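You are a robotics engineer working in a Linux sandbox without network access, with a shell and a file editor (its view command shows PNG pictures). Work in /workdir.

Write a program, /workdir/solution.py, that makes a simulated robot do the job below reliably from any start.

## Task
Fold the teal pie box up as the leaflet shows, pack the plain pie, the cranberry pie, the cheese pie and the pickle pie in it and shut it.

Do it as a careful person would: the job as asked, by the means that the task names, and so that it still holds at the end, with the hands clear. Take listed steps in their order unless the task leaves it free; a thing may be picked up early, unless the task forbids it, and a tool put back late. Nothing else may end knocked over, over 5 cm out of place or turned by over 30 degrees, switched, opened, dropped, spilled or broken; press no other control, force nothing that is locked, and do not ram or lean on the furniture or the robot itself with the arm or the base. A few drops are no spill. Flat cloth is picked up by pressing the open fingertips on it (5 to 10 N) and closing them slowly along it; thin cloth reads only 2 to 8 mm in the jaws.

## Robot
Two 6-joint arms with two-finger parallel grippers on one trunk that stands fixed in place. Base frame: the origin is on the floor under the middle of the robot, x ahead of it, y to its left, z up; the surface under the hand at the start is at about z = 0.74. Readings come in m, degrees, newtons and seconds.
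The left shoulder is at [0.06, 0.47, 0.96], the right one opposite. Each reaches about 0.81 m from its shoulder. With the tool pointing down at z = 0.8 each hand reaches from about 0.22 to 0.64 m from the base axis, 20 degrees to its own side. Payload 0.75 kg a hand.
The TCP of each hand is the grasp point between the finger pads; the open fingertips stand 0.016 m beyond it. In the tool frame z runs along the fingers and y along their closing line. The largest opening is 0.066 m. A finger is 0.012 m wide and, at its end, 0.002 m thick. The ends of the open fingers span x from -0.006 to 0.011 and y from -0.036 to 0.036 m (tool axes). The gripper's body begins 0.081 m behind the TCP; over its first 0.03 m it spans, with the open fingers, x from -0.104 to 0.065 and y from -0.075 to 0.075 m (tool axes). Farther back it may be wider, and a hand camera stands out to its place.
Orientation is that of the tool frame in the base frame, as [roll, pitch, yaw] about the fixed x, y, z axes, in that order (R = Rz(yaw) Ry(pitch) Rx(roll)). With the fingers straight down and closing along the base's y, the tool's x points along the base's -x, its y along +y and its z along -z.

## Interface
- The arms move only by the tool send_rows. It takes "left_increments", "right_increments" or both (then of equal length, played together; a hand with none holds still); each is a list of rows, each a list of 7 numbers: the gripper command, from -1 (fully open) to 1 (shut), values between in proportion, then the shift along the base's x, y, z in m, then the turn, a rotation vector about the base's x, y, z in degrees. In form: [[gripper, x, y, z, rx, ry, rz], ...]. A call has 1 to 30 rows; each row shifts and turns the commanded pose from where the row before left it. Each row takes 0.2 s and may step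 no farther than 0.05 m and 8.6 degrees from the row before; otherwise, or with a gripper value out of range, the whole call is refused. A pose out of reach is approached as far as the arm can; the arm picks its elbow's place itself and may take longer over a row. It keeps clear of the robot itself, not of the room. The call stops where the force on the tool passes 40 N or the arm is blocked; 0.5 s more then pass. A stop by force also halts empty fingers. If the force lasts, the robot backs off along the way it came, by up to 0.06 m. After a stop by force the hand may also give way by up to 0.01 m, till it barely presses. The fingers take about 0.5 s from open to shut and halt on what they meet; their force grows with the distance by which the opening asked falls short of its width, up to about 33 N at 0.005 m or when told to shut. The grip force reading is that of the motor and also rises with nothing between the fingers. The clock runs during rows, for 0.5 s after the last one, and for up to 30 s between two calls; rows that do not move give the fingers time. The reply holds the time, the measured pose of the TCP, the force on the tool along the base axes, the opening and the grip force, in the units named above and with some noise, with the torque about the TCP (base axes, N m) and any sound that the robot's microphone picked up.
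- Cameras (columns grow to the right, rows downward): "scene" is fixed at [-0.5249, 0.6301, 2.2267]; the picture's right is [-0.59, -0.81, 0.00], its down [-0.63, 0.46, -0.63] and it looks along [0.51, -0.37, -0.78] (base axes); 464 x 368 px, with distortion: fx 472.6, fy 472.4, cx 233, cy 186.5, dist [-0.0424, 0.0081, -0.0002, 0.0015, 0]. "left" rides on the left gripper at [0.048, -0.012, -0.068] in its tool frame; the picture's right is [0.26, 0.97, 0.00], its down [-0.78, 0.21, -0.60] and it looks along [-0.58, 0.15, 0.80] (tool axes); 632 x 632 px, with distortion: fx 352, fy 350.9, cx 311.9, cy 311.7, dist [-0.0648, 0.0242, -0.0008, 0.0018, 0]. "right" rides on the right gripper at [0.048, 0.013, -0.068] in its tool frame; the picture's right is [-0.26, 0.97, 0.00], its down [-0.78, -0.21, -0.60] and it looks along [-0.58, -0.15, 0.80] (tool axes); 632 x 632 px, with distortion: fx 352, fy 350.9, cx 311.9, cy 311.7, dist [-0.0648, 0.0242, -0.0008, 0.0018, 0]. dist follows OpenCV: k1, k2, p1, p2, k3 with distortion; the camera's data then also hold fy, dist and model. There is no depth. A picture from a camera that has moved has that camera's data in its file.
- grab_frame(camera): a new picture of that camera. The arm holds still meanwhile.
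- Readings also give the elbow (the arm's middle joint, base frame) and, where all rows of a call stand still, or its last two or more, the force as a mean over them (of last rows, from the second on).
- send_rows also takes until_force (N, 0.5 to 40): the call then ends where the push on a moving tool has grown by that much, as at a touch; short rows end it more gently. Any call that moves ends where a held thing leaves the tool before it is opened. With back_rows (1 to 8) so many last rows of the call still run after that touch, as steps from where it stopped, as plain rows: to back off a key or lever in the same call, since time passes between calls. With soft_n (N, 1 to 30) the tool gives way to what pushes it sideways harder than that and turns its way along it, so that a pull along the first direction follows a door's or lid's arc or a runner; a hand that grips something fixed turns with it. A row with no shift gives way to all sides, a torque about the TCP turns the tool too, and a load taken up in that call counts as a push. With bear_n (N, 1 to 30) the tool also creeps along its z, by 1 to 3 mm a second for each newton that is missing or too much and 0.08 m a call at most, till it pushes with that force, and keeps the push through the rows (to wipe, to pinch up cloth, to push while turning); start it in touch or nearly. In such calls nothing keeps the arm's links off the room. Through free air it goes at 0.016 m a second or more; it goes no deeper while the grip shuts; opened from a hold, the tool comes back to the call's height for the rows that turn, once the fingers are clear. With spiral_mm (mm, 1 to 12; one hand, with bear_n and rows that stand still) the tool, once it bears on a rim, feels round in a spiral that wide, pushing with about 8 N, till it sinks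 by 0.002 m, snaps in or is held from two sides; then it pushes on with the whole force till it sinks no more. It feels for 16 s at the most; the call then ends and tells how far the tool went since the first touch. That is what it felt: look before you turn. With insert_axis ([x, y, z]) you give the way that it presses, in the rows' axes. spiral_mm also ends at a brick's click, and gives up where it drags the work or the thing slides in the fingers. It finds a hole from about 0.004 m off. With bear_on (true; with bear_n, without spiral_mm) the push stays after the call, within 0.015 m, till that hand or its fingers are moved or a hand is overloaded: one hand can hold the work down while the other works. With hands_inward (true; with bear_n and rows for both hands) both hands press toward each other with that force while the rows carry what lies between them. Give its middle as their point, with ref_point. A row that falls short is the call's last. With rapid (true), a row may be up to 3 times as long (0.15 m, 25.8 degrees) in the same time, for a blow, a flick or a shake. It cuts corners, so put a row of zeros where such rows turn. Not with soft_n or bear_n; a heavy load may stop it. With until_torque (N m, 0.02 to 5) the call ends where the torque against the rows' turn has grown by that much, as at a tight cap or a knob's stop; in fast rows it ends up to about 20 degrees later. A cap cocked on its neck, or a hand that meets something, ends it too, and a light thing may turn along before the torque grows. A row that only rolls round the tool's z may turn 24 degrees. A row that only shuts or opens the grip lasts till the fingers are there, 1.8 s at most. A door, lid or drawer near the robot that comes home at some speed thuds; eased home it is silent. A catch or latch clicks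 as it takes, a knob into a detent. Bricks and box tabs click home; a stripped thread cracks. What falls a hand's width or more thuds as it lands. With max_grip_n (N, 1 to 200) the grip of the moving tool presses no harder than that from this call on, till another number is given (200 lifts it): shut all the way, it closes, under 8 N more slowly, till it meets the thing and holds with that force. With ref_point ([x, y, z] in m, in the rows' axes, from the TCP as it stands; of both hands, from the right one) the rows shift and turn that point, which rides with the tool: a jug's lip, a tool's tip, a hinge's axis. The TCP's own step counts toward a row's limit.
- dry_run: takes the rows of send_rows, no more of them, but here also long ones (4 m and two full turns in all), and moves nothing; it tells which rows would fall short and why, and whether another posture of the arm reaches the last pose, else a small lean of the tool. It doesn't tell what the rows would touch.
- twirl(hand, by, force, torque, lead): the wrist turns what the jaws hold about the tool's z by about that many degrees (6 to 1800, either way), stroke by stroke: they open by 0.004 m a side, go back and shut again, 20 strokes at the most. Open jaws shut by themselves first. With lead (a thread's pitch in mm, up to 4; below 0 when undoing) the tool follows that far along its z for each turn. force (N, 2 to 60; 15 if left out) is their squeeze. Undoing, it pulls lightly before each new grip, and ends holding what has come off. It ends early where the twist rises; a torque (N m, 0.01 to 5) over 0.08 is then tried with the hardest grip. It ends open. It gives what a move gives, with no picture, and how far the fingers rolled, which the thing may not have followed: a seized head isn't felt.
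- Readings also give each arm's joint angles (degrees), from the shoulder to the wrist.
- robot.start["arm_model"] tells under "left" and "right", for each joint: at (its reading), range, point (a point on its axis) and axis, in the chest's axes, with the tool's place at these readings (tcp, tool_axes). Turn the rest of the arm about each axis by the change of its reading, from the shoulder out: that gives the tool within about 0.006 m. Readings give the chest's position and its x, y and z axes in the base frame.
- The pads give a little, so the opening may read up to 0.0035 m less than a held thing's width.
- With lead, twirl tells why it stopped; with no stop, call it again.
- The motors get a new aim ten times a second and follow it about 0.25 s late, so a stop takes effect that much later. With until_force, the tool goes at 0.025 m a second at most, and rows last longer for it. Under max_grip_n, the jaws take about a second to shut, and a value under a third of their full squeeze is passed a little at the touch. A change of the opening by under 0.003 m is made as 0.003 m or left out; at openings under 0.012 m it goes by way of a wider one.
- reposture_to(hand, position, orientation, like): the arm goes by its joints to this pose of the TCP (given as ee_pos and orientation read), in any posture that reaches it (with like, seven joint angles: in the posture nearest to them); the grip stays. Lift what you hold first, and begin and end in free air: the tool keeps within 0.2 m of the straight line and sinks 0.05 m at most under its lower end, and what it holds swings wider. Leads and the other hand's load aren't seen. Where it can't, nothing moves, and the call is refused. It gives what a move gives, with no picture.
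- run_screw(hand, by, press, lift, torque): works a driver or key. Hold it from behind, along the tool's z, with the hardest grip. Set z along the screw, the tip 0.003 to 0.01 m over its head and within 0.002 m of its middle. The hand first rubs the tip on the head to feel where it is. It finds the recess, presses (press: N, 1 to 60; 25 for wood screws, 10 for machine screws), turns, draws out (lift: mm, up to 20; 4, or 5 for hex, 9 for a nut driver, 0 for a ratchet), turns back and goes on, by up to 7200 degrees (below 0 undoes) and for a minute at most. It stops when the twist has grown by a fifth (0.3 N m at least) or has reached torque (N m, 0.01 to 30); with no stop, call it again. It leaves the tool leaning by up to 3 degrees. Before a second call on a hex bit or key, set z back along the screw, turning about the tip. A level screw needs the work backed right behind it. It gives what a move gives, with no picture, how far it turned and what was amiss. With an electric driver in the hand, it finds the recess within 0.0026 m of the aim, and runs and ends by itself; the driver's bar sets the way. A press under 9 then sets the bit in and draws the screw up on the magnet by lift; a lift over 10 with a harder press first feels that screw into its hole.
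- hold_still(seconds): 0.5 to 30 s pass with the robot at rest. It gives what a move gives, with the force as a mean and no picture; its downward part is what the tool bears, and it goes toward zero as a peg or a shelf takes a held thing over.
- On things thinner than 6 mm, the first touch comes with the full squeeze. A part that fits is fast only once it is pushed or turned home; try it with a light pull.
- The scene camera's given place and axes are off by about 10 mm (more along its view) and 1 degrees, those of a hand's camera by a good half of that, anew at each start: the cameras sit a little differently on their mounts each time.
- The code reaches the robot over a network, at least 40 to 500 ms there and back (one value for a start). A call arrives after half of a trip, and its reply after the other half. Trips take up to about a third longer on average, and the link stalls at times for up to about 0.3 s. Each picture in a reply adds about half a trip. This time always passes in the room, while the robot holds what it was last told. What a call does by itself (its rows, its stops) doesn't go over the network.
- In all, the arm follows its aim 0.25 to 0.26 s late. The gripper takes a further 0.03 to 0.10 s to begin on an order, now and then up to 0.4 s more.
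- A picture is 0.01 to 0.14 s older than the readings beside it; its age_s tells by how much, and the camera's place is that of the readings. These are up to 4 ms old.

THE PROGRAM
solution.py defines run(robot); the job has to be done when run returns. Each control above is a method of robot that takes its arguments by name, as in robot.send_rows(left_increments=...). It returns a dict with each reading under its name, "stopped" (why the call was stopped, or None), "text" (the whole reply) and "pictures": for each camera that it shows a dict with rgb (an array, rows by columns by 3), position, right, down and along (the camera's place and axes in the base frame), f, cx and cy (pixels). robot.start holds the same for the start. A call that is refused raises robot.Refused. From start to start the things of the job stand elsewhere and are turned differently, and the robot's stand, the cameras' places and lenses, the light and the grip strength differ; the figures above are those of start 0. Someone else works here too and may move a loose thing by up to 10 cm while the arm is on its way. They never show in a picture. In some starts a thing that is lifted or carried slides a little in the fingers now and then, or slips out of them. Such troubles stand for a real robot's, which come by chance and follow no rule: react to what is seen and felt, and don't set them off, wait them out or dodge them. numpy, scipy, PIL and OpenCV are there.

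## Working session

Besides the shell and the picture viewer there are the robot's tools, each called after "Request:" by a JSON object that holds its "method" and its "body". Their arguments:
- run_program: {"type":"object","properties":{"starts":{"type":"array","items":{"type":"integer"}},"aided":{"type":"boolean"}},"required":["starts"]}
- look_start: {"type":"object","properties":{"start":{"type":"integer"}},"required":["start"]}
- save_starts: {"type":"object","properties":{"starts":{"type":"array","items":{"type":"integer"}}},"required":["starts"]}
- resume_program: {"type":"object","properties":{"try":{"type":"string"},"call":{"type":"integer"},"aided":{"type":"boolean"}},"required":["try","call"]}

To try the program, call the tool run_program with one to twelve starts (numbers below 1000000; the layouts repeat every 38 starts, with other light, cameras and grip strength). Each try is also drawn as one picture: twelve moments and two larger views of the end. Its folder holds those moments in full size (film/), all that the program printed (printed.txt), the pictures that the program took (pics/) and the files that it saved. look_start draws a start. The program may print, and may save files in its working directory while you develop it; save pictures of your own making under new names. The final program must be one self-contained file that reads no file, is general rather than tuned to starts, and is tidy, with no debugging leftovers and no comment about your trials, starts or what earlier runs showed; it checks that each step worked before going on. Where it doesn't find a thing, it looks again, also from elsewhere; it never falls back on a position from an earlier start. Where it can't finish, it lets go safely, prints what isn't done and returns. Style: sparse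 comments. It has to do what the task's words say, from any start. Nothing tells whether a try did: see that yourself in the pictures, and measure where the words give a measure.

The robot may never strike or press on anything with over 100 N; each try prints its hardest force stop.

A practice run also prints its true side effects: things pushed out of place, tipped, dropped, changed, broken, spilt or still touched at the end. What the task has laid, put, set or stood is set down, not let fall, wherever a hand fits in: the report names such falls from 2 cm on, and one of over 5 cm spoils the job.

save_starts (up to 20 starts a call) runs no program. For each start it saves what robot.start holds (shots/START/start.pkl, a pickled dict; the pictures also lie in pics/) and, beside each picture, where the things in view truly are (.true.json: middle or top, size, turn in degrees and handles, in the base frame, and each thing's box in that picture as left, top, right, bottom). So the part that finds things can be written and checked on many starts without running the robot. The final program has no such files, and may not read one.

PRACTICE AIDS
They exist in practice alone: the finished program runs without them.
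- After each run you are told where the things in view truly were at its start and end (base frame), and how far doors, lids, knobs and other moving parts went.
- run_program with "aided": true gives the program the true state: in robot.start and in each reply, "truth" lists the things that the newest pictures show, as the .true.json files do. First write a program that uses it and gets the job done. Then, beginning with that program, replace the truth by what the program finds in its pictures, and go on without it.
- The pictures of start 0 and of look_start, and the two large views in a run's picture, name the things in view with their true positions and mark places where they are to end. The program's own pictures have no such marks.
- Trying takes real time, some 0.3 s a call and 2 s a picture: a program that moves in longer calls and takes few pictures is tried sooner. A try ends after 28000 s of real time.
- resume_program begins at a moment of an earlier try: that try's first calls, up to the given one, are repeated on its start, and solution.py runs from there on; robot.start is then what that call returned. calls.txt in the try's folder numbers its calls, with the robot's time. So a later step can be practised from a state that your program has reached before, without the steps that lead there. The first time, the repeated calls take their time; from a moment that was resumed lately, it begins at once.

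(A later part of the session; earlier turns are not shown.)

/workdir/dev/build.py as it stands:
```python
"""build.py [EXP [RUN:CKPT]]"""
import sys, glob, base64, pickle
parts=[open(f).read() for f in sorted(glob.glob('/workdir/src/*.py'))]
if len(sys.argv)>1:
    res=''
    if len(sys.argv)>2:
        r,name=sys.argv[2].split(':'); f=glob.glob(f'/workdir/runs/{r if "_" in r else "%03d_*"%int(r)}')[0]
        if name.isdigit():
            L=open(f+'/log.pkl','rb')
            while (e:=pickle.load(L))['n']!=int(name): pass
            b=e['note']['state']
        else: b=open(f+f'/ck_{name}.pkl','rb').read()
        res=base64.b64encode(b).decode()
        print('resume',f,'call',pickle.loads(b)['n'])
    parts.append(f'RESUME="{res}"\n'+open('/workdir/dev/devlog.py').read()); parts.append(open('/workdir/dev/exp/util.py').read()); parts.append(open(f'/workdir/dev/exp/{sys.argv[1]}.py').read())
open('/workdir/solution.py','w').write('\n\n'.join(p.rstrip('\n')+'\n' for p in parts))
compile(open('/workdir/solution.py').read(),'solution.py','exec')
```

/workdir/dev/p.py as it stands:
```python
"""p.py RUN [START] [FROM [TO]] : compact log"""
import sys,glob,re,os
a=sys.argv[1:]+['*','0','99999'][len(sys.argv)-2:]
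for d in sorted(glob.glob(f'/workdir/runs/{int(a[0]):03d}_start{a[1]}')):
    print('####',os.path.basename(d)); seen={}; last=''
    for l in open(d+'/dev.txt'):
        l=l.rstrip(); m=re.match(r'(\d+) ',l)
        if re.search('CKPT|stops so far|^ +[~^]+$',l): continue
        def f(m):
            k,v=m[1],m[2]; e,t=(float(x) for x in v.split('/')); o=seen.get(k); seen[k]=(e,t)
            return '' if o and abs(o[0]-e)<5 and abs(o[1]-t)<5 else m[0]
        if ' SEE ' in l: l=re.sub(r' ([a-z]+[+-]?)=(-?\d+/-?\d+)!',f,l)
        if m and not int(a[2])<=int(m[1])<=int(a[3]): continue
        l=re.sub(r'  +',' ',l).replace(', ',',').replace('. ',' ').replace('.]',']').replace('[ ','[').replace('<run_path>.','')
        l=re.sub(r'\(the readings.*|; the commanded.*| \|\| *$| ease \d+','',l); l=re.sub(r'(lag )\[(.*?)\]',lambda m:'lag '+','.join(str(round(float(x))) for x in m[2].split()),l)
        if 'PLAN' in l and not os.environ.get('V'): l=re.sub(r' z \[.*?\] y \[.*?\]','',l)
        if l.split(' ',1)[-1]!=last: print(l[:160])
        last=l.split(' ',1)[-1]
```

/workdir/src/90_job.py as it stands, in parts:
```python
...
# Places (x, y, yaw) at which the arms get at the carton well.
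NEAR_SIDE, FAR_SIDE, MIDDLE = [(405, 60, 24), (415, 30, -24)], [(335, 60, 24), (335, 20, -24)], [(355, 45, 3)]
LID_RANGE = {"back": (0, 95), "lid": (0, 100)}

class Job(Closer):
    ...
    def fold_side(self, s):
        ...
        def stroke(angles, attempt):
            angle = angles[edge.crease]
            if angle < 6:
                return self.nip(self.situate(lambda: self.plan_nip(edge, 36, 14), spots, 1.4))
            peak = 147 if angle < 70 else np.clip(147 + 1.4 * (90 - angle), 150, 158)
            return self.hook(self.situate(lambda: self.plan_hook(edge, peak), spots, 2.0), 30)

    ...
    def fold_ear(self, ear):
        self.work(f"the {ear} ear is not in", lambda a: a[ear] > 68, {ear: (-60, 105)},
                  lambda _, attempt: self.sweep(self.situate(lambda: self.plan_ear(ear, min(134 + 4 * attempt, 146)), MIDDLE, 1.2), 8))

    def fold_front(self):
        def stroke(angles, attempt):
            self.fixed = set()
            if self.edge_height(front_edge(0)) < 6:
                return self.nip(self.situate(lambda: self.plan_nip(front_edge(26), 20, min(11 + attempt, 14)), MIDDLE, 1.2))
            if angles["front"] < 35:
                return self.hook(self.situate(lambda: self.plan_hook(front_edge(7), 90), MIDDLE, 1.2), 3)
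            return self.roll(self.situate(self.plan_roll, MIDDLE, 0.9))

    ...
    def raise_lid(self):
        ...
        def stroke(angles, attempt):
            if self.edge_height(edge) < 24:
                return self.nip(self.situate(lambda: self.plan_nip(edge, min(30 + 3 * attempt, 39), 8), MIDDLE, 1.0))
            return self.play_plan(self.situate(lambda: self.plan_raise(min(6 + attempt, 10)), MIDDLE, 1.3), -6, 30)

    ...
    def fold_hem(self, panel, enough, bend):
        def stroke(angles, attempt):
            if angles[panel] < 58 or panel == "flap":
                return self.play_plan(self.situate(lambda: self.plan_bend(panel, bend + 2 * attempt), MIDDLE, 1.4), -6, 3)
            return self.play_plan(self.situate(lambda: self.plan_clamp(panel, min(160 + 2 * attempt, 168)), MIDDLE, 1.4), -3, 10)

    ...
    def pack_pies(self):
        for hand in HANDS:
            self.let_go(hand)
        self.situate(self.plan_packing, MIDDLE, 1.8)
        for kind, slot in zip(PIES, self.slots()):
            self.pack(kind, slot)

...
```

```bash
cd /workdir && python3 - <<'EOF'
J='src/90_job.py'; s=open(J).read()
s=s.replace("[(405, 60, 24), (415, 30, -24)], [(335, 60, 24), (335, 20, -24)], [(355, 45, 3)]","[(430, 70, 28), (440, 10, -28)], [(335, 60, 24), (335, 20, -24)], [(385, 45, -4)]")
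s=s.replace("36, 14), spots, 1.4)","36, 14), spots, 1.6)").replace("peak), spots, 2.0)","peak), spots, 2.2)").replace("146)), MIDDLE, 1.2)","146)), MIDDLE, 1.45)")
s=s.replace("14)), MIDDLE, 1.2)","14)), MIDDLE, 1.3)").replace("self.plan_roll, MIDDLE, 0.9","self.plan_roll, MIDDLE, 1.0").replace("39), 8), MIDDLE, 1.0)","39), 8), MIDDLE, 1.1)")
s=s.replace("168)), MIDDLE, 1.4)","168)), MIDDLE, 1.6)").replace("self.plan_packing, MIDDLE, 1.8","self.plan_packing, PACKING, 3.6")
s=s.replace('LID_RANGE = ','PACKING = [(345, -10, 0)]\nLID_RANGE = ')
open(J,'w').write(s)
EOF
cat dev/exp/full.py; grep -n "situate" src/90_job.py | cut -c1-150; python3 dev/build.py full
```

```text
def run(robot): job(robot)
52:                return self.nip(self.situate(lambda: self.plan_nip(edge, 36, 14), spots, 1.6))
54:            return self.hook(self.situate(lambda: self.plan_hook(edge, peak), spots, 2.2), 30)
61:                  lambda _, attempt: self.sweep(self.situate(lambda: self.plan_ear(ear, min(134 + 4 * attempt, 146)), MIDDLE, 1.45), 8))
67:                return self.nip(self.situate(lambda: self.plan_nip(front_edge(26), 20, min(11 + attempt, 14)), MIDDLE, 1.3))
69:                return self.hook(self.situate(lambda: self.plan_hook(front_edge(7), 90), MIDDLE, 1.2), 3)
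70:            return self.roll(self.situate(self.plan_roll, MIDDLE, 1.0))
80:                return self.nip(self.situate(lambda: self.plan_nip(edge, min(30 + 3 * attempt, 39), 8), MIDDLE, 1.1))
81:            return self.play_plan(self.situate(lambda: self.plan_raise(min(6 + attempt, 10)), MIDDLE, 1.3), -6, 30)
88:                return self.play_plan(self.situate(lambda: self.plan_bend(panel, bend + 2 * attempt), MIDDLE, 1.4), -6, 3)
89:            return self.play_plan(self.situate(lambda: self.plan_clamp(panel, min(160 + 2 * attempt, 168)), MIDDLE, 1.6), -3, 10)
134:        self.situate(self.plan_packing, PACKING, 3.6)
```

Request:
{"method": "run_program", "body": {"starts": [0,8,24,31,20], "aided": true}}

```text
start 0: the program ran to its end; ended at 1592 s after 603 calls; force stops 0; side effects: none; picture: runs/062_start0/film.png
truly, at the start (base frame, m): teal pie box middle [0.44, 0.121, 0.741], turned 34.0 degrees; plain pie middle [0.435, -0.241, 0.76], turned 179.0 degrees; teal pie box inside top [0.439, 0.122, 0.743], turned 34.0 degrees; cranberry pie middle [0.347, -0.239, 0.76], turned -141.0 degrees; cheese pie middle [0.433, -0.329, 0.76], turned -101.0 degrees; pickle pie middle [0.345, -0.327, 0.76], turned -61.0 degrees; pie tray middle [0.39, -0.284, 0.744], turned 179.0 degrees; teal pie box left side middle [0.349, 0.06, 0.741], turned to 0.0 degrees (shut 90.0, open 0.0); teal pie box left back ear middle [0.286, 0.154, 0.741], turned to 0.0 degrees (shut 90.0, open 0.0); teal pie box left front ear middle [0.414, -0.037, 0.741], turned to -0.0 degrees (shut 90.0, open 0.0); teal pie box back wall middle [0.376, 0.216, 0.741], turned to -0.0 degrees (shut 90.0, open 0.0); teal pie box front wall middle [0.503, 0.026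, 0.741], turned to -0.0 degrees (shut 90.0, open 0.0); teal pie box wall top middle [0.518, 0.004, 0.741], turned to -0.0 degrees (shut 90.0, open 0.0); teal pie box left lid wing middle [0.231, 0.253, 0.741], turned to 0.0 degrees (shut 90.0, open 0.0); teal pie box inner wall middle [0.532, -0.017, 0.741], turned to 0.0 degrees (shut 90.0, open 0.0); teal pie box lid middle [0.315, 0.306, 0.741], turned to -0.0 degrees (shut 90.0, open 0.0)
truly, at the end (base frame, m): teal pie box middle [0.34, -0.01, 0.741], turned 5.0 degrees; cranberry pie middle [0.3, 0.026, 0.759], turned 179.0 degrees; pickle pie middle [0.304, -0.042, 0.759], turned -54.0 degrees; pie tray middle [0.39, -0.284, 0.744], turned 179.0 degrees
truly, parts that move: teal pie box left side turns from 90 (shut) to 0 (open) degrees: 0 at the start, 0 to 156.6 on the way, 89.1 at the end; teal pie box left back ear turns from 90 (shut) to 0 (open) degrees: 0 at the start, -65.6 to 134.8 on the way, 86.5 at the end; teal pie box left front ear turns from 90 (shut) to 0 (open) degrees: -0 at the start, -65.7 to 139.4 on the way, 84 at the end; teal pie box back wall turns from 90 (shut) to 0 (open) degrees: -0 at the start, -0.1 to 91.7 on the way, 53.7 at the end; teal pie box front wall turns from 90 (shut) to 0 (open) degrees: -0 at the start, -0 to 90.7 on the way, 32.2 at the end; teal pie box wall top turns from 90 (shut) to 0 (open) degrees: -0 at the start, -0 to 98.6 on the way, 48.2 at the end; teal pie box left lid wing turns from 90 (shut) to 0 (open) degrees: 0 at the start, 0 to 168.9 on the way, 98.7 at the end; teal pie box inner wall turns from 90 (shut) to 0 (open) degrees: 0 at the start, -0.7 to 109.8 on the way, 55.3 at the end

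start 8: the program ran to its end; ended at 1681 s after 604 calls; force stops 0; side effects: none; picture: runs/062_start8/film.png
truly, at the start (base frame, m): teal pie box middle [0.273, 0.069, 0.741], turned 31.0 degrees; plain pie middle [0.372, -0.303, 0.76], turned 171.0 degrees; teal pie box inside top [0.273, 0.07, 0.743], turned 31.0 degrees; cranberry pie middle [0.285, -0.288, 0.76], turned -149.0 degrees; cheese pie middle [0.357, -0.39, 0.76], turned -109.0 degrees; pickle pie middle [0.27, -0.375, 0.76], turned -69.0 degrees; teal pie box front wall middle [0.332, -0.029, 0.741], turned to -0.0 degrees (shut 90.0, open 0.0); teal pie box wall top middle [0.346, -0.051, 0.741], turned to -0.0 degrees (shut 90.0, open 0.0); teal pie box left front ear middle [0.24, -0.088, 0.741], turned to 0.0 degrees (shut 90.0, open 0.0); teal pie box inner wall middle [0.359, -0.073, 0.741], turned to -0.0 degrees (shut 90.0, open 0.0); teal pie box left side middle [0.18, 0.012, 0.741], turned to 0.0 degrees (shut 90.0, open 0.0); teal pie box right front ear middle [0.427, 0.025, 0.741], turned to -0.0 degrees (shut 90.0, open 0.0); teal pie box right side middle [0.367, 0.125, 0.741], turned to -0.0 degrees (shut 90.0, open 0.0); teal pie box back wall middle [0.214, 0.166, 0.741], turned to -0.0 degrees (shut 90.0, open 0.0); pie tray middle [0.321, -0.339, 0.744], turned 171.0 degrees; teal pie box right back ear middle [0.308, 0.222, 0.741], turned to 0.0 degrees (shut 90.0, open 0.0)
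truly, at the end (base frame, m): teal pie box middle [0.352, 0.02, 0.741], turned 8.0 degrees; plain pie middle [0.385, 0.062, 0.759], turned 97.0 degrees; teal pie box inside top [0.352, 0.021, 0.743], turned 8.0 degrees; cranberry pie middle [0.31, 0.052, 0.759], turned 106.0 degrees; cheese pie middle [0.394, -0.01, 0.759], turned 159.0 degrees; pickle pie middle [0.32, -0.022, 0.759], turned 6.0 degrees; teal pie box lid flap middle [0.318, 0.271, 0.901], turned to 57.4 degrees (shut 90.0, open 0.0); teal pie box right lid wing middle [0.407, 0.213, 0.838], turned to 94.9 degrees (shut 90.0, open 0.0); teal pie box lid middle [0.326, 0.212, 0.824], turned to 12.4 degrees (shut 90.0, open 0.0); pie tray middle [0.321, -0.339, 0.744], turned 171.0 degrees; teal pie box left lid wing middle [0.248, 0.191, 0.838], turned to 96.6 degrees (shut 90.0, open 0.0)
truly, parts that move: teal pie box front wall turns from 90 (shut) to 0 (open) degrees: -0 at the start, -0.1 to 90 on the way, 48.8 at the end; teal pie box wall top turns from 90 (shut) to 0 (open) degrees: -0 at the start, -0 to 98 on the way, 53 at the end; teal pie box left front ear turns from 90 (shut) to 0 (open) degrees: 0 at the start, -71.7 to 137.9 on the way, 81.9 at the end; teal pie box inner wall turns from 90 (shut) to 0 (open) degrees: -0 at the start, -0.9 to 109.3 on the way, 59.8 at the end; teal pie box left side turns from 90 (shut) to 0 (open) degrees: 0 at the start, 0 to 158.5 on the way, 84 at the end; teal pie box right front ear turns from 90 (shut) to 0 (open) degrees: -0 at the start, -70.7 to 136.6 on the way, 83.3 at the end; teal pie box right side turns from 90 (shut) to 0 (open) degrees: -0 at the start, -0 to 158.2 on the way, 85.6 at the end; teal pie box back wall turns from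 90 (shut) to 0 (open) degrees: -0 at the start, -0.2 to 90.6 on the way, 30.7 at the end

start 24: the program ran to its end; ended at 600 s after 198 calls; force stops 0; side effects: none; picture: runs/062_start24/film.png
truly, at the start (base frame, m): teal pie box middle [0.322, 0.184, 0.741], turned -7.0 degrees; plain pie middle [0.42, -0.18, 0.76], turned 100.0 degrees; teal pie box inside top [0.323, 0.185, 0.743], turned -7.0 degrees; cranberry pie middle [0.405, -0.093, 0.76], turned 140.0 degrees; cheese pie middle [0.333, -0.195, 0.76], turned 180.0 degrees; pickle pie middle [0.318, -0.108, 0.76], turned -140.0 degrees; teal pie box front wall middle [0.309, 0.07, 0.741], turned to -0.0 degrees (shut 90.0, open 0.0); teal pie box wall top middle [0.306, 0.044, 0.741], turned to -0.0 degrees (shut 90.0, open 0.0); teal pie box right side middle [0.431, 0.17, 0.741], turned to 0.0 degrees (shut 90.0, open 0.0); teal pie box right front ear middle [0.417, 0.055, 0.741], turned to -0.0 degrees (shut 90.0, open 0.0); teal pie box inner wall middle [0.303, 0.019, 0.741], turned to 0.0 degrees (shut 90.0, open 0.0); teal pie box left side middle [0.214, 0.197, 0.741], turned to 0.0 degrees (shut 90.0, open 0.0); teal pie box left front ear middle [0.2, 0.081, 0.741], turned to -0.0 degrees (shut 90.0, open 0.0); pie tray middle [0.369, -0.144, 0.744], turned 100.0 degrees; teal pie box back wall middle [0.336, 0.297, 0.741], turned to -0.0 degrees (shut 90.0, open 0.0); teal pie box right back ear middle [0.444, 0.283, 0.741], turned to 0.0 degrees (shut 90.0, open 0.0)
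truly, at the end (base frame, m): teal pie box middle [0.331, 0.179, 0.742], turned 24.0 degrees; plain pie middle [0.42, -0.18, 0.76], turned 100.0 degrees; teal pie box inside top [0.33, 0.18, 0.743], turned 24.0 degrees; cranberry pie middle [0.405, -0.093, 0.76], turned 140.0 degrees; cheese pie middle [0.333, -0.195, 0.76], turned 180.0 degrees; pickle pie middle [0.318, -0.108, 0.76], turned -140.0 degrees; teal pie box right lid wing middle [0.332, 0.426, 0.742], turned to 0.0 degrees (shut 90.0, open 0.0); teal pie box right back ear middle [0.378, 0.319, 0.764], turned to -32.1 degrees (shut 90.0, open 0.0); teal pie box lid middle [0.242, 0.383, 0.742], turned to -0.1 degrees (shut 90.0, open 0.0); teal pie box lid flap middle [0.2, 0.479, 0.742], turned to 0.0 degrees (shut 90.0, open 0.0); teal pie box back wall middle [0.285, 0.283, 0.742], turned to 0.1 degrees (shut 90.0, open 0.0); teal pie box left lid wing middle [0.149, 0.346, 0.742], turned to 0.0 degrees (shut 90.0, open 0.0); teal pie box right side middle [0.41, 0.213, 0.764], turned to 91.1 degrees (shut 90.0, open 0.0); teal pie box left back ear middle [0.187, 0.24, 0.749], turned to 0.2 degrees (shut 90.0, open 0.0)
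truly, parts that move: teal pie box front wall turns from 90 (shut) to 0 (open) degrees: -0 at the start, -0 to 0.1 on the way, 0 at the end; teal pie box wall top turns from 90 (shut) to 0 (open) degrees: -0 at the start, -0 to -0 on the way, -0 at the end; teal pie box right side turns from 90 (shut) to 0 (open) degrees: 0 at the start, 0 to 154.8 on the way, 91.1 at the end; teal pie box right front ear turns from 90 (shut) to 0 (open) degrees: -0 at the start, -59.6 to -0 on the way, -32 at the end; teal pie box inner wall turns from 90 (shut) to 0 (open) degrees: 0 at the start, 0 to 0 on the way, -0 at the end; teal pie box left side turns from 90 (shut) to 0 (open) degrees: 0 at the start, 0 to 27.3 on the way, 18.9 at the end; teal pie box left front ear turns from 90 (shut) to 0 (open) degrees: -0 at the start, -0 to 0.1 on the way, 0.1 at the end; teal pie box back wall turns from 90 (shut) to 0 (open) degrees: -0 at the start, -0 to 0.1 on the way, 0.1 at the end

start 31: the program ran to its end; ended at 842 s after 351 calls; force stops 1, the hardest at 40 N; side effects: none; picture: runs/062_start31/film.png
truly, at the start (base frame, m): teal pie box middle [0.501, 0.212, 0.741], turned 13.0 degrees; plain pie middle [0.571, -0.145, 0.76], turned -154.0 degrees; teal pie box inside top [0.501, 0.214, 0.743], turned 13.0 degrees; cranberry pie middle [0.492, -0.184, 0.76], turned -114.0 degrees; cheese pie middle [0.61, -0.224, 0.76], turned -74.0 degrees; pickle pie middle [0.531, -0.263, 0.76], turned -34.0 degrees; teal pie box left side middle [0.395, 0.187, 0.741], turned to 0.0 degrees (shut 90.0, open 0.0); teal pie box left front ear middle [0.422, 0.073, 0.741], turned to -0.0 degrees (shut 90.0, open 0.0); teal pie box left back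 ear middle [0.369, 0.298, 0.741], turned to 0.0 degrees (shut 90.0, open 0.0); teal pie box front wall middle [0.528, 0.101, 0.741], turned to -0.0 degrees (shut 90.0, open 0.0); teal pie box back wall middle [0.475, 0.323, 0.741], turned to -0.0 degrees (shut 90.0, open 0.0); teal pie box wall top middle [0.533, 0.076, 0.741], turned to -0.0 degrees (shut 90.0, open 0.0); teal pie box inner wall middle [0.539, 0.051, 0.741], turned to 0.0 degrees (shut 90.0, open 0.0); teal pie box left lid wing middle [0.353, 0.41, 0.741], turned to 0.0 degrees (shut 90.0, open 0.0); teal pie box right side middle [0.608, 0.237, 0.741], turned to 0.0 degrees (shut 90.0, open 0.0); teal pie box lid middle [0.45, 0.429, 0.741], turned to 0.0 degrees (shut 90.0, open 0.0)
truly, at the end (base frame, m): teal pie box middle [0.403, 0.099, 0.742], turned 31.0 degrees; plain pie middle [0.571, -0.145, 0.76], turned -154.0 degrees; teal pie box inside top [0.402, 0.1, 0.743], turned 31.0 degrees; cranberry pie middle [0.492, -0.184, 0.76], turned -114.0 degrees; cheese pie middle [0.61, -0.224, 0.76], turned -74.0 degrees; pickle pie middle [0.531, -0.263, 0.76], turned -34.0 degrees; teal pie box right lid wing middle [0.37, 0.344, 0.742], turned to 0.0 degrees (shut 90.0, open 0.0); teal pie box lid flap middle [0.232, 0.378, 0.742], turned to 0.0 degrees (shut 90.0, open 0.0); teal pie box lid middle [0.287, 0.289, 0.742], turned to -0.0 degrees (shut 90.0, open 0.0); teal pie box right back ear middle [0.431, 0.244, 0.765], turned to -34.2 degrees (shut 90.0, open 0.0)
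truly, parts that move: teal pie box left side turns from 90 (shut) to 0 (open) degrees: 0 at the start, 0 to 14.1 on the way, 2.5 at the end; teal pie box left front ear turns from 90 (shut) to 0 (open) degrees: -0 at the start, -0 to 0.3 on the way, 0.3 at the end; teal pie box left back ear turns from 90 (shut) to 0 (open) degrees: 0 at the start, 0 to 0.3 on the way, 0.3 at the end; teal pie box front wall turns from 90 (shut) to 0 (open) degrees: -0 at the start, -0 to 0.3 on the way, 0.1 at the end; teal pie box back wall turns from 90 (shut) to 0 (open) degrees: -0 at the start, -0.2 to -0 on the way, 0 at the end; teal pie box wall top turns from 90 (shut) to 0 (open) degrees: -0 at the start, -0 to -0 on the way, -0 at the end; teal pie box inner wall turns from 90 (shut) to 0 (open) degrees: 0 at the start, 0 to 0 on the way, -0 at the end; teal pie box left lid wing turns from 90 (shut) to 0 (open) degrees: 0 at the start, 0 to 0 on the way, 0 at the end

start 20: the program ran to its end; ended at 1818 s after 746 calls; force stops 0; side effects: none; picture: runs/062_start20/film.png
truly, at the start (base frame, m): teal pie box middle [0.405, 0.061, 0.741], turned -8.0 degrees; plain pie middle [0.414, -0.319, 0.76], turned 100.0 degrees; teal pie box inside top [0.405, 0.063, 0.743], turned -8.0 degrees; cranberry pie middle [0.399, -0.232, 0.76], turned 140.0 degrees; cheese pie middle [0.328, -0.334, 0.76], turned 180.0 degrees; pickle pie middle [0.313, -0.247, 0.76], turned -140.0 degrees; teal pie box left front ear middle [0.281, -0.04, 0.741], turned to -0.0 degrees (shut 90.0, open 0.0); teal pie box left side middle [0.297, 0.075, 0.741], turned to 0.0 degrees (shut 90.0, open 0.0); pie tray middle [0.364, -0.283, 0.744], turned 100.0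 degrees; teal pie box front wall middle [0.39, -0.052, 0.741], turned to -0.0 degrees (shut 90.0, open 0.0); teal pie box wall top middle [0.386, -0.078, 0.741], turned to 0.0 degrees (shut 90.0, open 0.0); teal pie box inner wall middle [0.383, -0.103, 0.741], turned to 0.0 degrees (shut 90.0, open 0.0); teal pie box left back ear middle [0.312, 0.188, 0.741], turned to 0.0 degrees (shut 90.0, open 0.0); teal pie box right front ear middle [0.498, -0.069, 0.741], turned to -0.0 degrees (shut 90.0, open 0.0); teal pie box back wall middle [0.42, 0.174, 0.741], turned to -0.0 degrees (shut 90.0, open 0.0); teal pie box right side middle [0.513, 0.047, 0.741], turned to 0.0 degrees (shut 90.0, open 0.0)
truly, at the end (base frame, m): teal pie box middle [0.327, 0.022, 0.741], turned 2.0 degrees; plain pie middle [0.361, 0.054, 0.759], turned -149.0 degrees; teal pie box inside top [0.327, 0.023, 0.743], turned 2.0 degrees; cranberry pie middle [0.288, 0.049, 0.759], turned 124.0 degrees; cheese pie middle [0.365, -0.013, 0.759], turned -148.0 degrees; pickle pie middle [0.289, -0.012, 0.759], turned -63.0 degrees; teal pie box lid flap middle [0.323, 0.129, 0.966], turned to 58.2 degrees (shut 90.0, open 0.0); teal pie box lid middle [0.322, 0.137, 0.869], turned to 20.2 degrees (shut 90.0, open 0.0); pie tray middle [0.363, -0.283, 0.744], turned 100.0 degrees; teal pie box right lid wing middle [0.404, 0.124, 0.873], turned to 92.9 degrees (shut 90.0, open 0.0); teal pie box left lid wing middle [0.243, 0.117, 0.873], turned to 97.5 degrees (shut 90.0, open 0.0)
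truly, parts that move: teal pie box left front ear turns from 90 (shut) to 0 (open) degrees: -0 at the start, -53.6 to 141.3 on the way, 83.4 at the end; teal pie box left side turns from 90 (shut) to 0 (open) degrees: 0 at the start, 0 to 153 on the way, 74 at the end; teal pie box front wall turns from 90 (shut) to 0 (open) degrees: -0 at the start, -0 to 90.9 on the way, 41 at the end; teal pie box wall top turns from 90 (shut) to 0 (open) degrees: 0 at the start, 0 to 98.3 on the way, 53.3 at the end; teal pie box inner wall turns from 90 (shut) to 0 (open) degrees: 0 at the start, 0 to 109 on the way, 51.9 at the end; teal pie box left back ear turns from 90 (shut) to 0 (open) degrees: 0 at the start, -53.5 to 162.6 on the way, 95.9 at the end; teal pie box right front ear turns from 90 (shut) to 0 (open) degrees: -0 at the start, -27.9 to 133.2 on the way, 78.4 at the end; teal pie box back wall turns from 90 (shut) to 0 (open) degrees: -0 at the start, -0.2 to 119.2 on the way, 65.9 at the end
```

```bash
cd /workdir; ls -d runs/06[2-9]*; for d in runs/062*; do echo $d; grep -E "FAILED|DONE|END" $d/dev.txt | cut -c1-150; done
```

```text
runs/062_start0
runs/062_start20
runs/062_start24
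runs/062_start31
runs/062_start8
runs/062_start0
597 DONE
603 END box=340,-10,5 real 1985
runs/062_start20
742 FAILED shutting the lid Trouble(Astray('the carton was not made out'))
746 END lid=20 wing-=98 wing+=93 flap=58 box=327,22,2 real 2275
runs/062_start24
195 FAILED folding up the sides Trouble('the side- wall is not up')
198 END side+=91 bear+=-32 box=331,179,24 real 747
runs/062_start31
345 FAILED folding up the sides Trouble('the side- wall is not up')
351 END bear+=-34 box=403,99,31 real 1067
runs/062_start8
601 FAILED shutting the lid Trouble('no way to reach the lid')
604 END lid=12 wing-=97 wing+=95 flap=57 box=352,20,8 real 2088
```

```bash
cd /workdir && wc -l src/*.py && python3 dev/p.py 62 0 | cut -c1-220 | head -150
```

```text
   156 src/10_geometry.py
   119 src/20_carton.py
   195 src/30_vision.py
   104 src/35_find.py
   134 src/36_things.py
   109 src/38_room.py
   253 src/40_rig.py
   216 src/50_survey.py
    63 src/55_watch.py
   388 src/60_stroke.py
   260 src/70_fold.py
    75 src/75_lid.py
    88 src/77_pies.py
    93 src/80_close.py
   183 src/90_job.py
  2436 total
#### 062_start0
44 == the side+ wall is not up
44 PLAN 1.82 l-1 at [121,1,21] hold [-46,-5]
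63 drive True lag 1,-1,-3 side+=34 box=439,121,34
66 SEE l [437,121] 35 side+=12/12 fear+=0/nan bear+=0/0
66 PLAN 1.07 l-1 at [122,9,24] hold [-46,-5]
83 peak side+=145 fear+=-22 bear+=-22 box=439,120,34 lag 1,1,-2
93 SEE l [436,120] 35 side+=94/95 fear+=-43/nan bear+=-39/-41 || box=438,120,34
93 == the side- wall is not up
93 PLAN 1.72 r-1 at [-122,60,22] hold [43,76]
114 drive False lag -35,46,-4 side-=10 box=438,119,34
116 SEE r [440,123] 35 side-=10/10 fear-=0/0 bear-=1/0 || fear+=-41
116 PLAN 2.12 r-1 at [-124,-7,25] hold [43,76]
118 moved r [-2.9 -3.2] 0.1 box=437,118,34
133 peak side-=148 fear-=-30 bear-=-30 box=438,118,34 lag 0,-3,-5
139 SEE r [439,121] 35 side-=92/94 fear-=-36/-37 bear-=-35/-37
139 == the fear+ ear is not in
139 SLIDE to [385,40] 0
143 PLAN 0.24 l+0 at [-85,27,38]
151 SEE l [388,40] 1 || side-=92 box=387,40,1
151 PLAN 1.27 r+1 at [108,-111,36] hold [1,92]
159 peak side+=91 fear+=129 box=387,40,0 lag -4,2,-1
163 SEE r [385,43] 1 fear+=79/77 || side+=90
163 == the fear- ear is not in
163 PLAN 0.74 r-1 at [-106,-110,35] hold [1,92]
169 peak fear-=139 lag 2,-2,-2
173 SEE r [385,44] 1 fear-=83/82 || side-=87
173 == the front wall is not locked
173 PLAN 1.21 r-1 at [-1,-174,21] hold [3,27]
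190 drive False lag 22,-25,0 ridge=34 inner=-1 box=386,40,0
197 SEE r [386,43] 1 front=4/-0 ridge=19/34! inner=8/-1! || box=386,40,1
197 PLAN 0.82 r-1 at [4,-168,41] hold [2,36]
215 peak side-=86 side+=84 fear-=87 fear+=87 front=73 ridge=63 inner=7 box=386,39,1 lag 0,-3,-2
223 SEE r [385,43] 1 front=40/40 ridge=28/35! || fear-=82 fear+=79
223 PLAN 0.83 r+1 at [3,-175,67] hold [2,56]
240 ! stopped in row 2 (right hand): the held thing left the tool
251 SEE r [386,44] 2 front=90/90 ridge=81/70! inner=98/108! || side-=90 side+=90 fear-=90 box=386,40,1
251 == the bear+ ear is not in
251 PLAN 1.11 l-1 at [108,115,35] hold [0,-26]
265 peak bear+=137 inner=107 box=388,42,1 lag -2,1,0
270 SEE l [387,43] 2 bear+=81/82 || fear+=90 inner=106
270 == the bear- ear is not in
270 PLAN 1.08 l+1 at [-105,115,34] hold [0,-26]
275 peak bear-=135 box=387,41,1 lag 1,2,-2
279 SEE l [387,43] 2 bear-=79/80 || inner=105
279 == the back wall is not up
279 PLAN 0.96 l+1 at [-26,336,22] hold [0,0]
298 drive True lag 0,3,-2 ridge=55 inner=72 lid=43 flap=3
301 SEE l [387,42] 2 front=90/78! ridge=81/55! inner=98/72! back=2/nan lid=8/nan flap=0/1 || fear-=89 fear+=89 front=78
301 PLAN 1.33 l+0 at [-1,332,46] hold [0,-16]
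309 RECOVER Astray: the carton is not where it was
314 SEE l [386,41] 2 back=1/-0 lid=11/11 flap=-0/1 || bear+=81 box=386,39,1
314 PLAN 1.30 l+0 at [-1,331,49] hold [0,2]
325 peak side-=86 side+=87 fear-=84 bear-=90 bear+=90 front=52 inner=62 back=91 lid=27 flap=-13 lag -2,-2,2
333 SEE l [386,41] 2 front=103/52! inner=98/62! back=44/44 lid=16/nan flap=2/nan fear+=90/85! fear-=90/84! || fear+=85 bear-=82 bear+=83 box=386,38,1
333 == the lid's wing+ is not folded in
333 PLAN 0.81 l+0 at [113,201,166] hold [0,2]
343 peak inner=61 back=42 lid=18 wing+=121 flap=1 lag 1,-3,-3
351 SEE l [384,40] 2 back=44/43 lid=17/nan wing+=69/nan || box=387,38,1
351 PLAN 0.52 l+0 at [87,197,169] hold [0,2]
356 ! stopped in row 28 (left hand): the held thing left the tool
357 ! stopped in row 4 (left hand): the held thing left the tool
358 ! stopped in row 1 (left hand): the held thing left the tool
359 ! stopped in row 4 (left hand): the held thing left the tool
360 ! stopped in row 2 (left hand): the held thing left the tool
361 peak side+=86 bear+=82 lid=17 wing+=156 box=386,40,2 lag 0,0,0
367 SEE l [384,39] 4 back=45/44 lid=18/nan wing+=95/95 || fear+=84 box=386,38,3
367 == the lid's wing- is not folded in
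367 PLAN 0.49 l+0 at [-117,191,165] hold [0,2]
375 peak back=45 lid=19 wing-=123 box=385,38,3 lag 2,1,-1
381 SEE l [392,39] 4 back=44/45 lid=20/nan side+=92/86! side-=79/86! wing-=63/70!
381 SLIDE to [385,40] -8
384 PLAN 0.26 l+0 at [-93,27,37]
389 moved l [-1.6 4.3] -0.3 back=44 lid=18 box=385,37,3
395 SEE l [385,36] -8 inner=98/56! || side-=79 fear-=83 bear-=80 front=51 ridge=51 inner=56 box=384,34,-8
395 PLAN 1.10 l+0 at [-83,190,175] hold [0,10]
400 moved r [3.6 4.3] 0.3
402 moved l [-2.8 -6.4] -0.2
404 ! stopped in row 2 (left hand): the held thing left the tool
405 ! stopped in row 4 (left hand): the held thing left the tool
406 ! stopped in row 1 (left hand): the held thing left the tool
407 peak side+=85 fear+=83 back=45 wing-=165 box=383,33,-9 lag 0,0,0
413 SEE l [383,34] -8 back=42/43 lid=19/nan wing-=100/100 || front=50 box=383,32,-9
413 == the lid's flap is not folded in
413 PLAN 0.67 l+0 at [3,225,214] hold [0,10]
418 peak back=20 flap=104 lag 0,-2,0
424 SEE l [381,32] -9 back=30/31 lid=19/nan flap=58/58 || box=382,31,-9
425 SLIDE to [340,0] 0
427 PLAN 0.54 l+0 at [89,30,38]
435 SEE l [338,3] 0 || side+=86 fear+=84 bear+=81 lid=17 box=339,3,-1
435 CARRY plain [435,-237,775] [435,-241,760]
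435 PLAN 3.23 r+0 at [94,-236,28]
449 CARRY cranberry [347,-236,775] [347,-239,760]
449 PLAN 2.80 r+0 at [12,-241,30]
455 astray the cranberry pie is not in the fingers
462 CARRY cranberry [347,-236,775] [348,-240,760]
462 PLAN 2.80 r+0 at [12,-242,30]
468 astray the cranberry pie is not in the fingers
474 CARRY cranberry [346,-235,775] [347,-238,760]
474 PLAN 2.80 r+0 at [12,-241,30]
491 CARRY cheese [434,-325,775] [433,-329,760]
491 PLAN 2.82 r+0 at [96,-328,30]
496 astray the cheese pie is not in the fingers
502 CARRY cheese [431,-323,775] [432,-327,760]
502 PLAN 2.82 r+0 at [93,-326,30]
510 astray the cheese pie is not in the fingers
516 CARRY cheese [428,-321,775] [429,-325,760]
516 PLAN 2.82 r+0 at [91,-324,30]
533 CARRY pickle [345,-323,775] [345,-327,760]
533 PLAN 2.83 r+0 at [10,-327,30]
542 moved r [1.2 6.7] -0.1 side-=82 fear-=82 fear+=82 front=44 ridge=53 inner=59
551 == the lid is not shut
551 PLAN 0.50 l+1 at [3,225,73]
553 moved l [-4.9 -7.3] -0.6
553 PLAN 0.38 r+0 at [3,-112,45]
555 moved r [4.6 0.9] 0.8
560 RECOVER Astray: the carton is not where it was
566 SEE l [340,3] 2 back=33/47! lid=53/37! flap=41/58! wing+=90/95! || side-=87 bear-=84 bear+=85 box=338,1,2
566 PLAN 0.49 l+1 at [3,160,73]
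569 moved l [-4.6 -5.8] -0.4 side+=88 front=34 ridge=57
569 PLAN 0.36 r+0 at [3,-111,45]
571 moved r [4.9 7.7] 1.5
591 peak side-=90 side+=90 front=22 ridge=48 inner=57 back=87 lid=95 wing+=94 flap=-43 box=341,-13,5 lag 1,2,1
597 SEE r [340,-6] 6 back=95/54! lid=85/59! flap=44/-6! || side-=89 side+=89 fear-=84 fear+=84 bear-=86 inner=55 wing-=99 wing+=93 box=339,-10,5
597 DONE
603 END box=340,-10,5 real 1985
```

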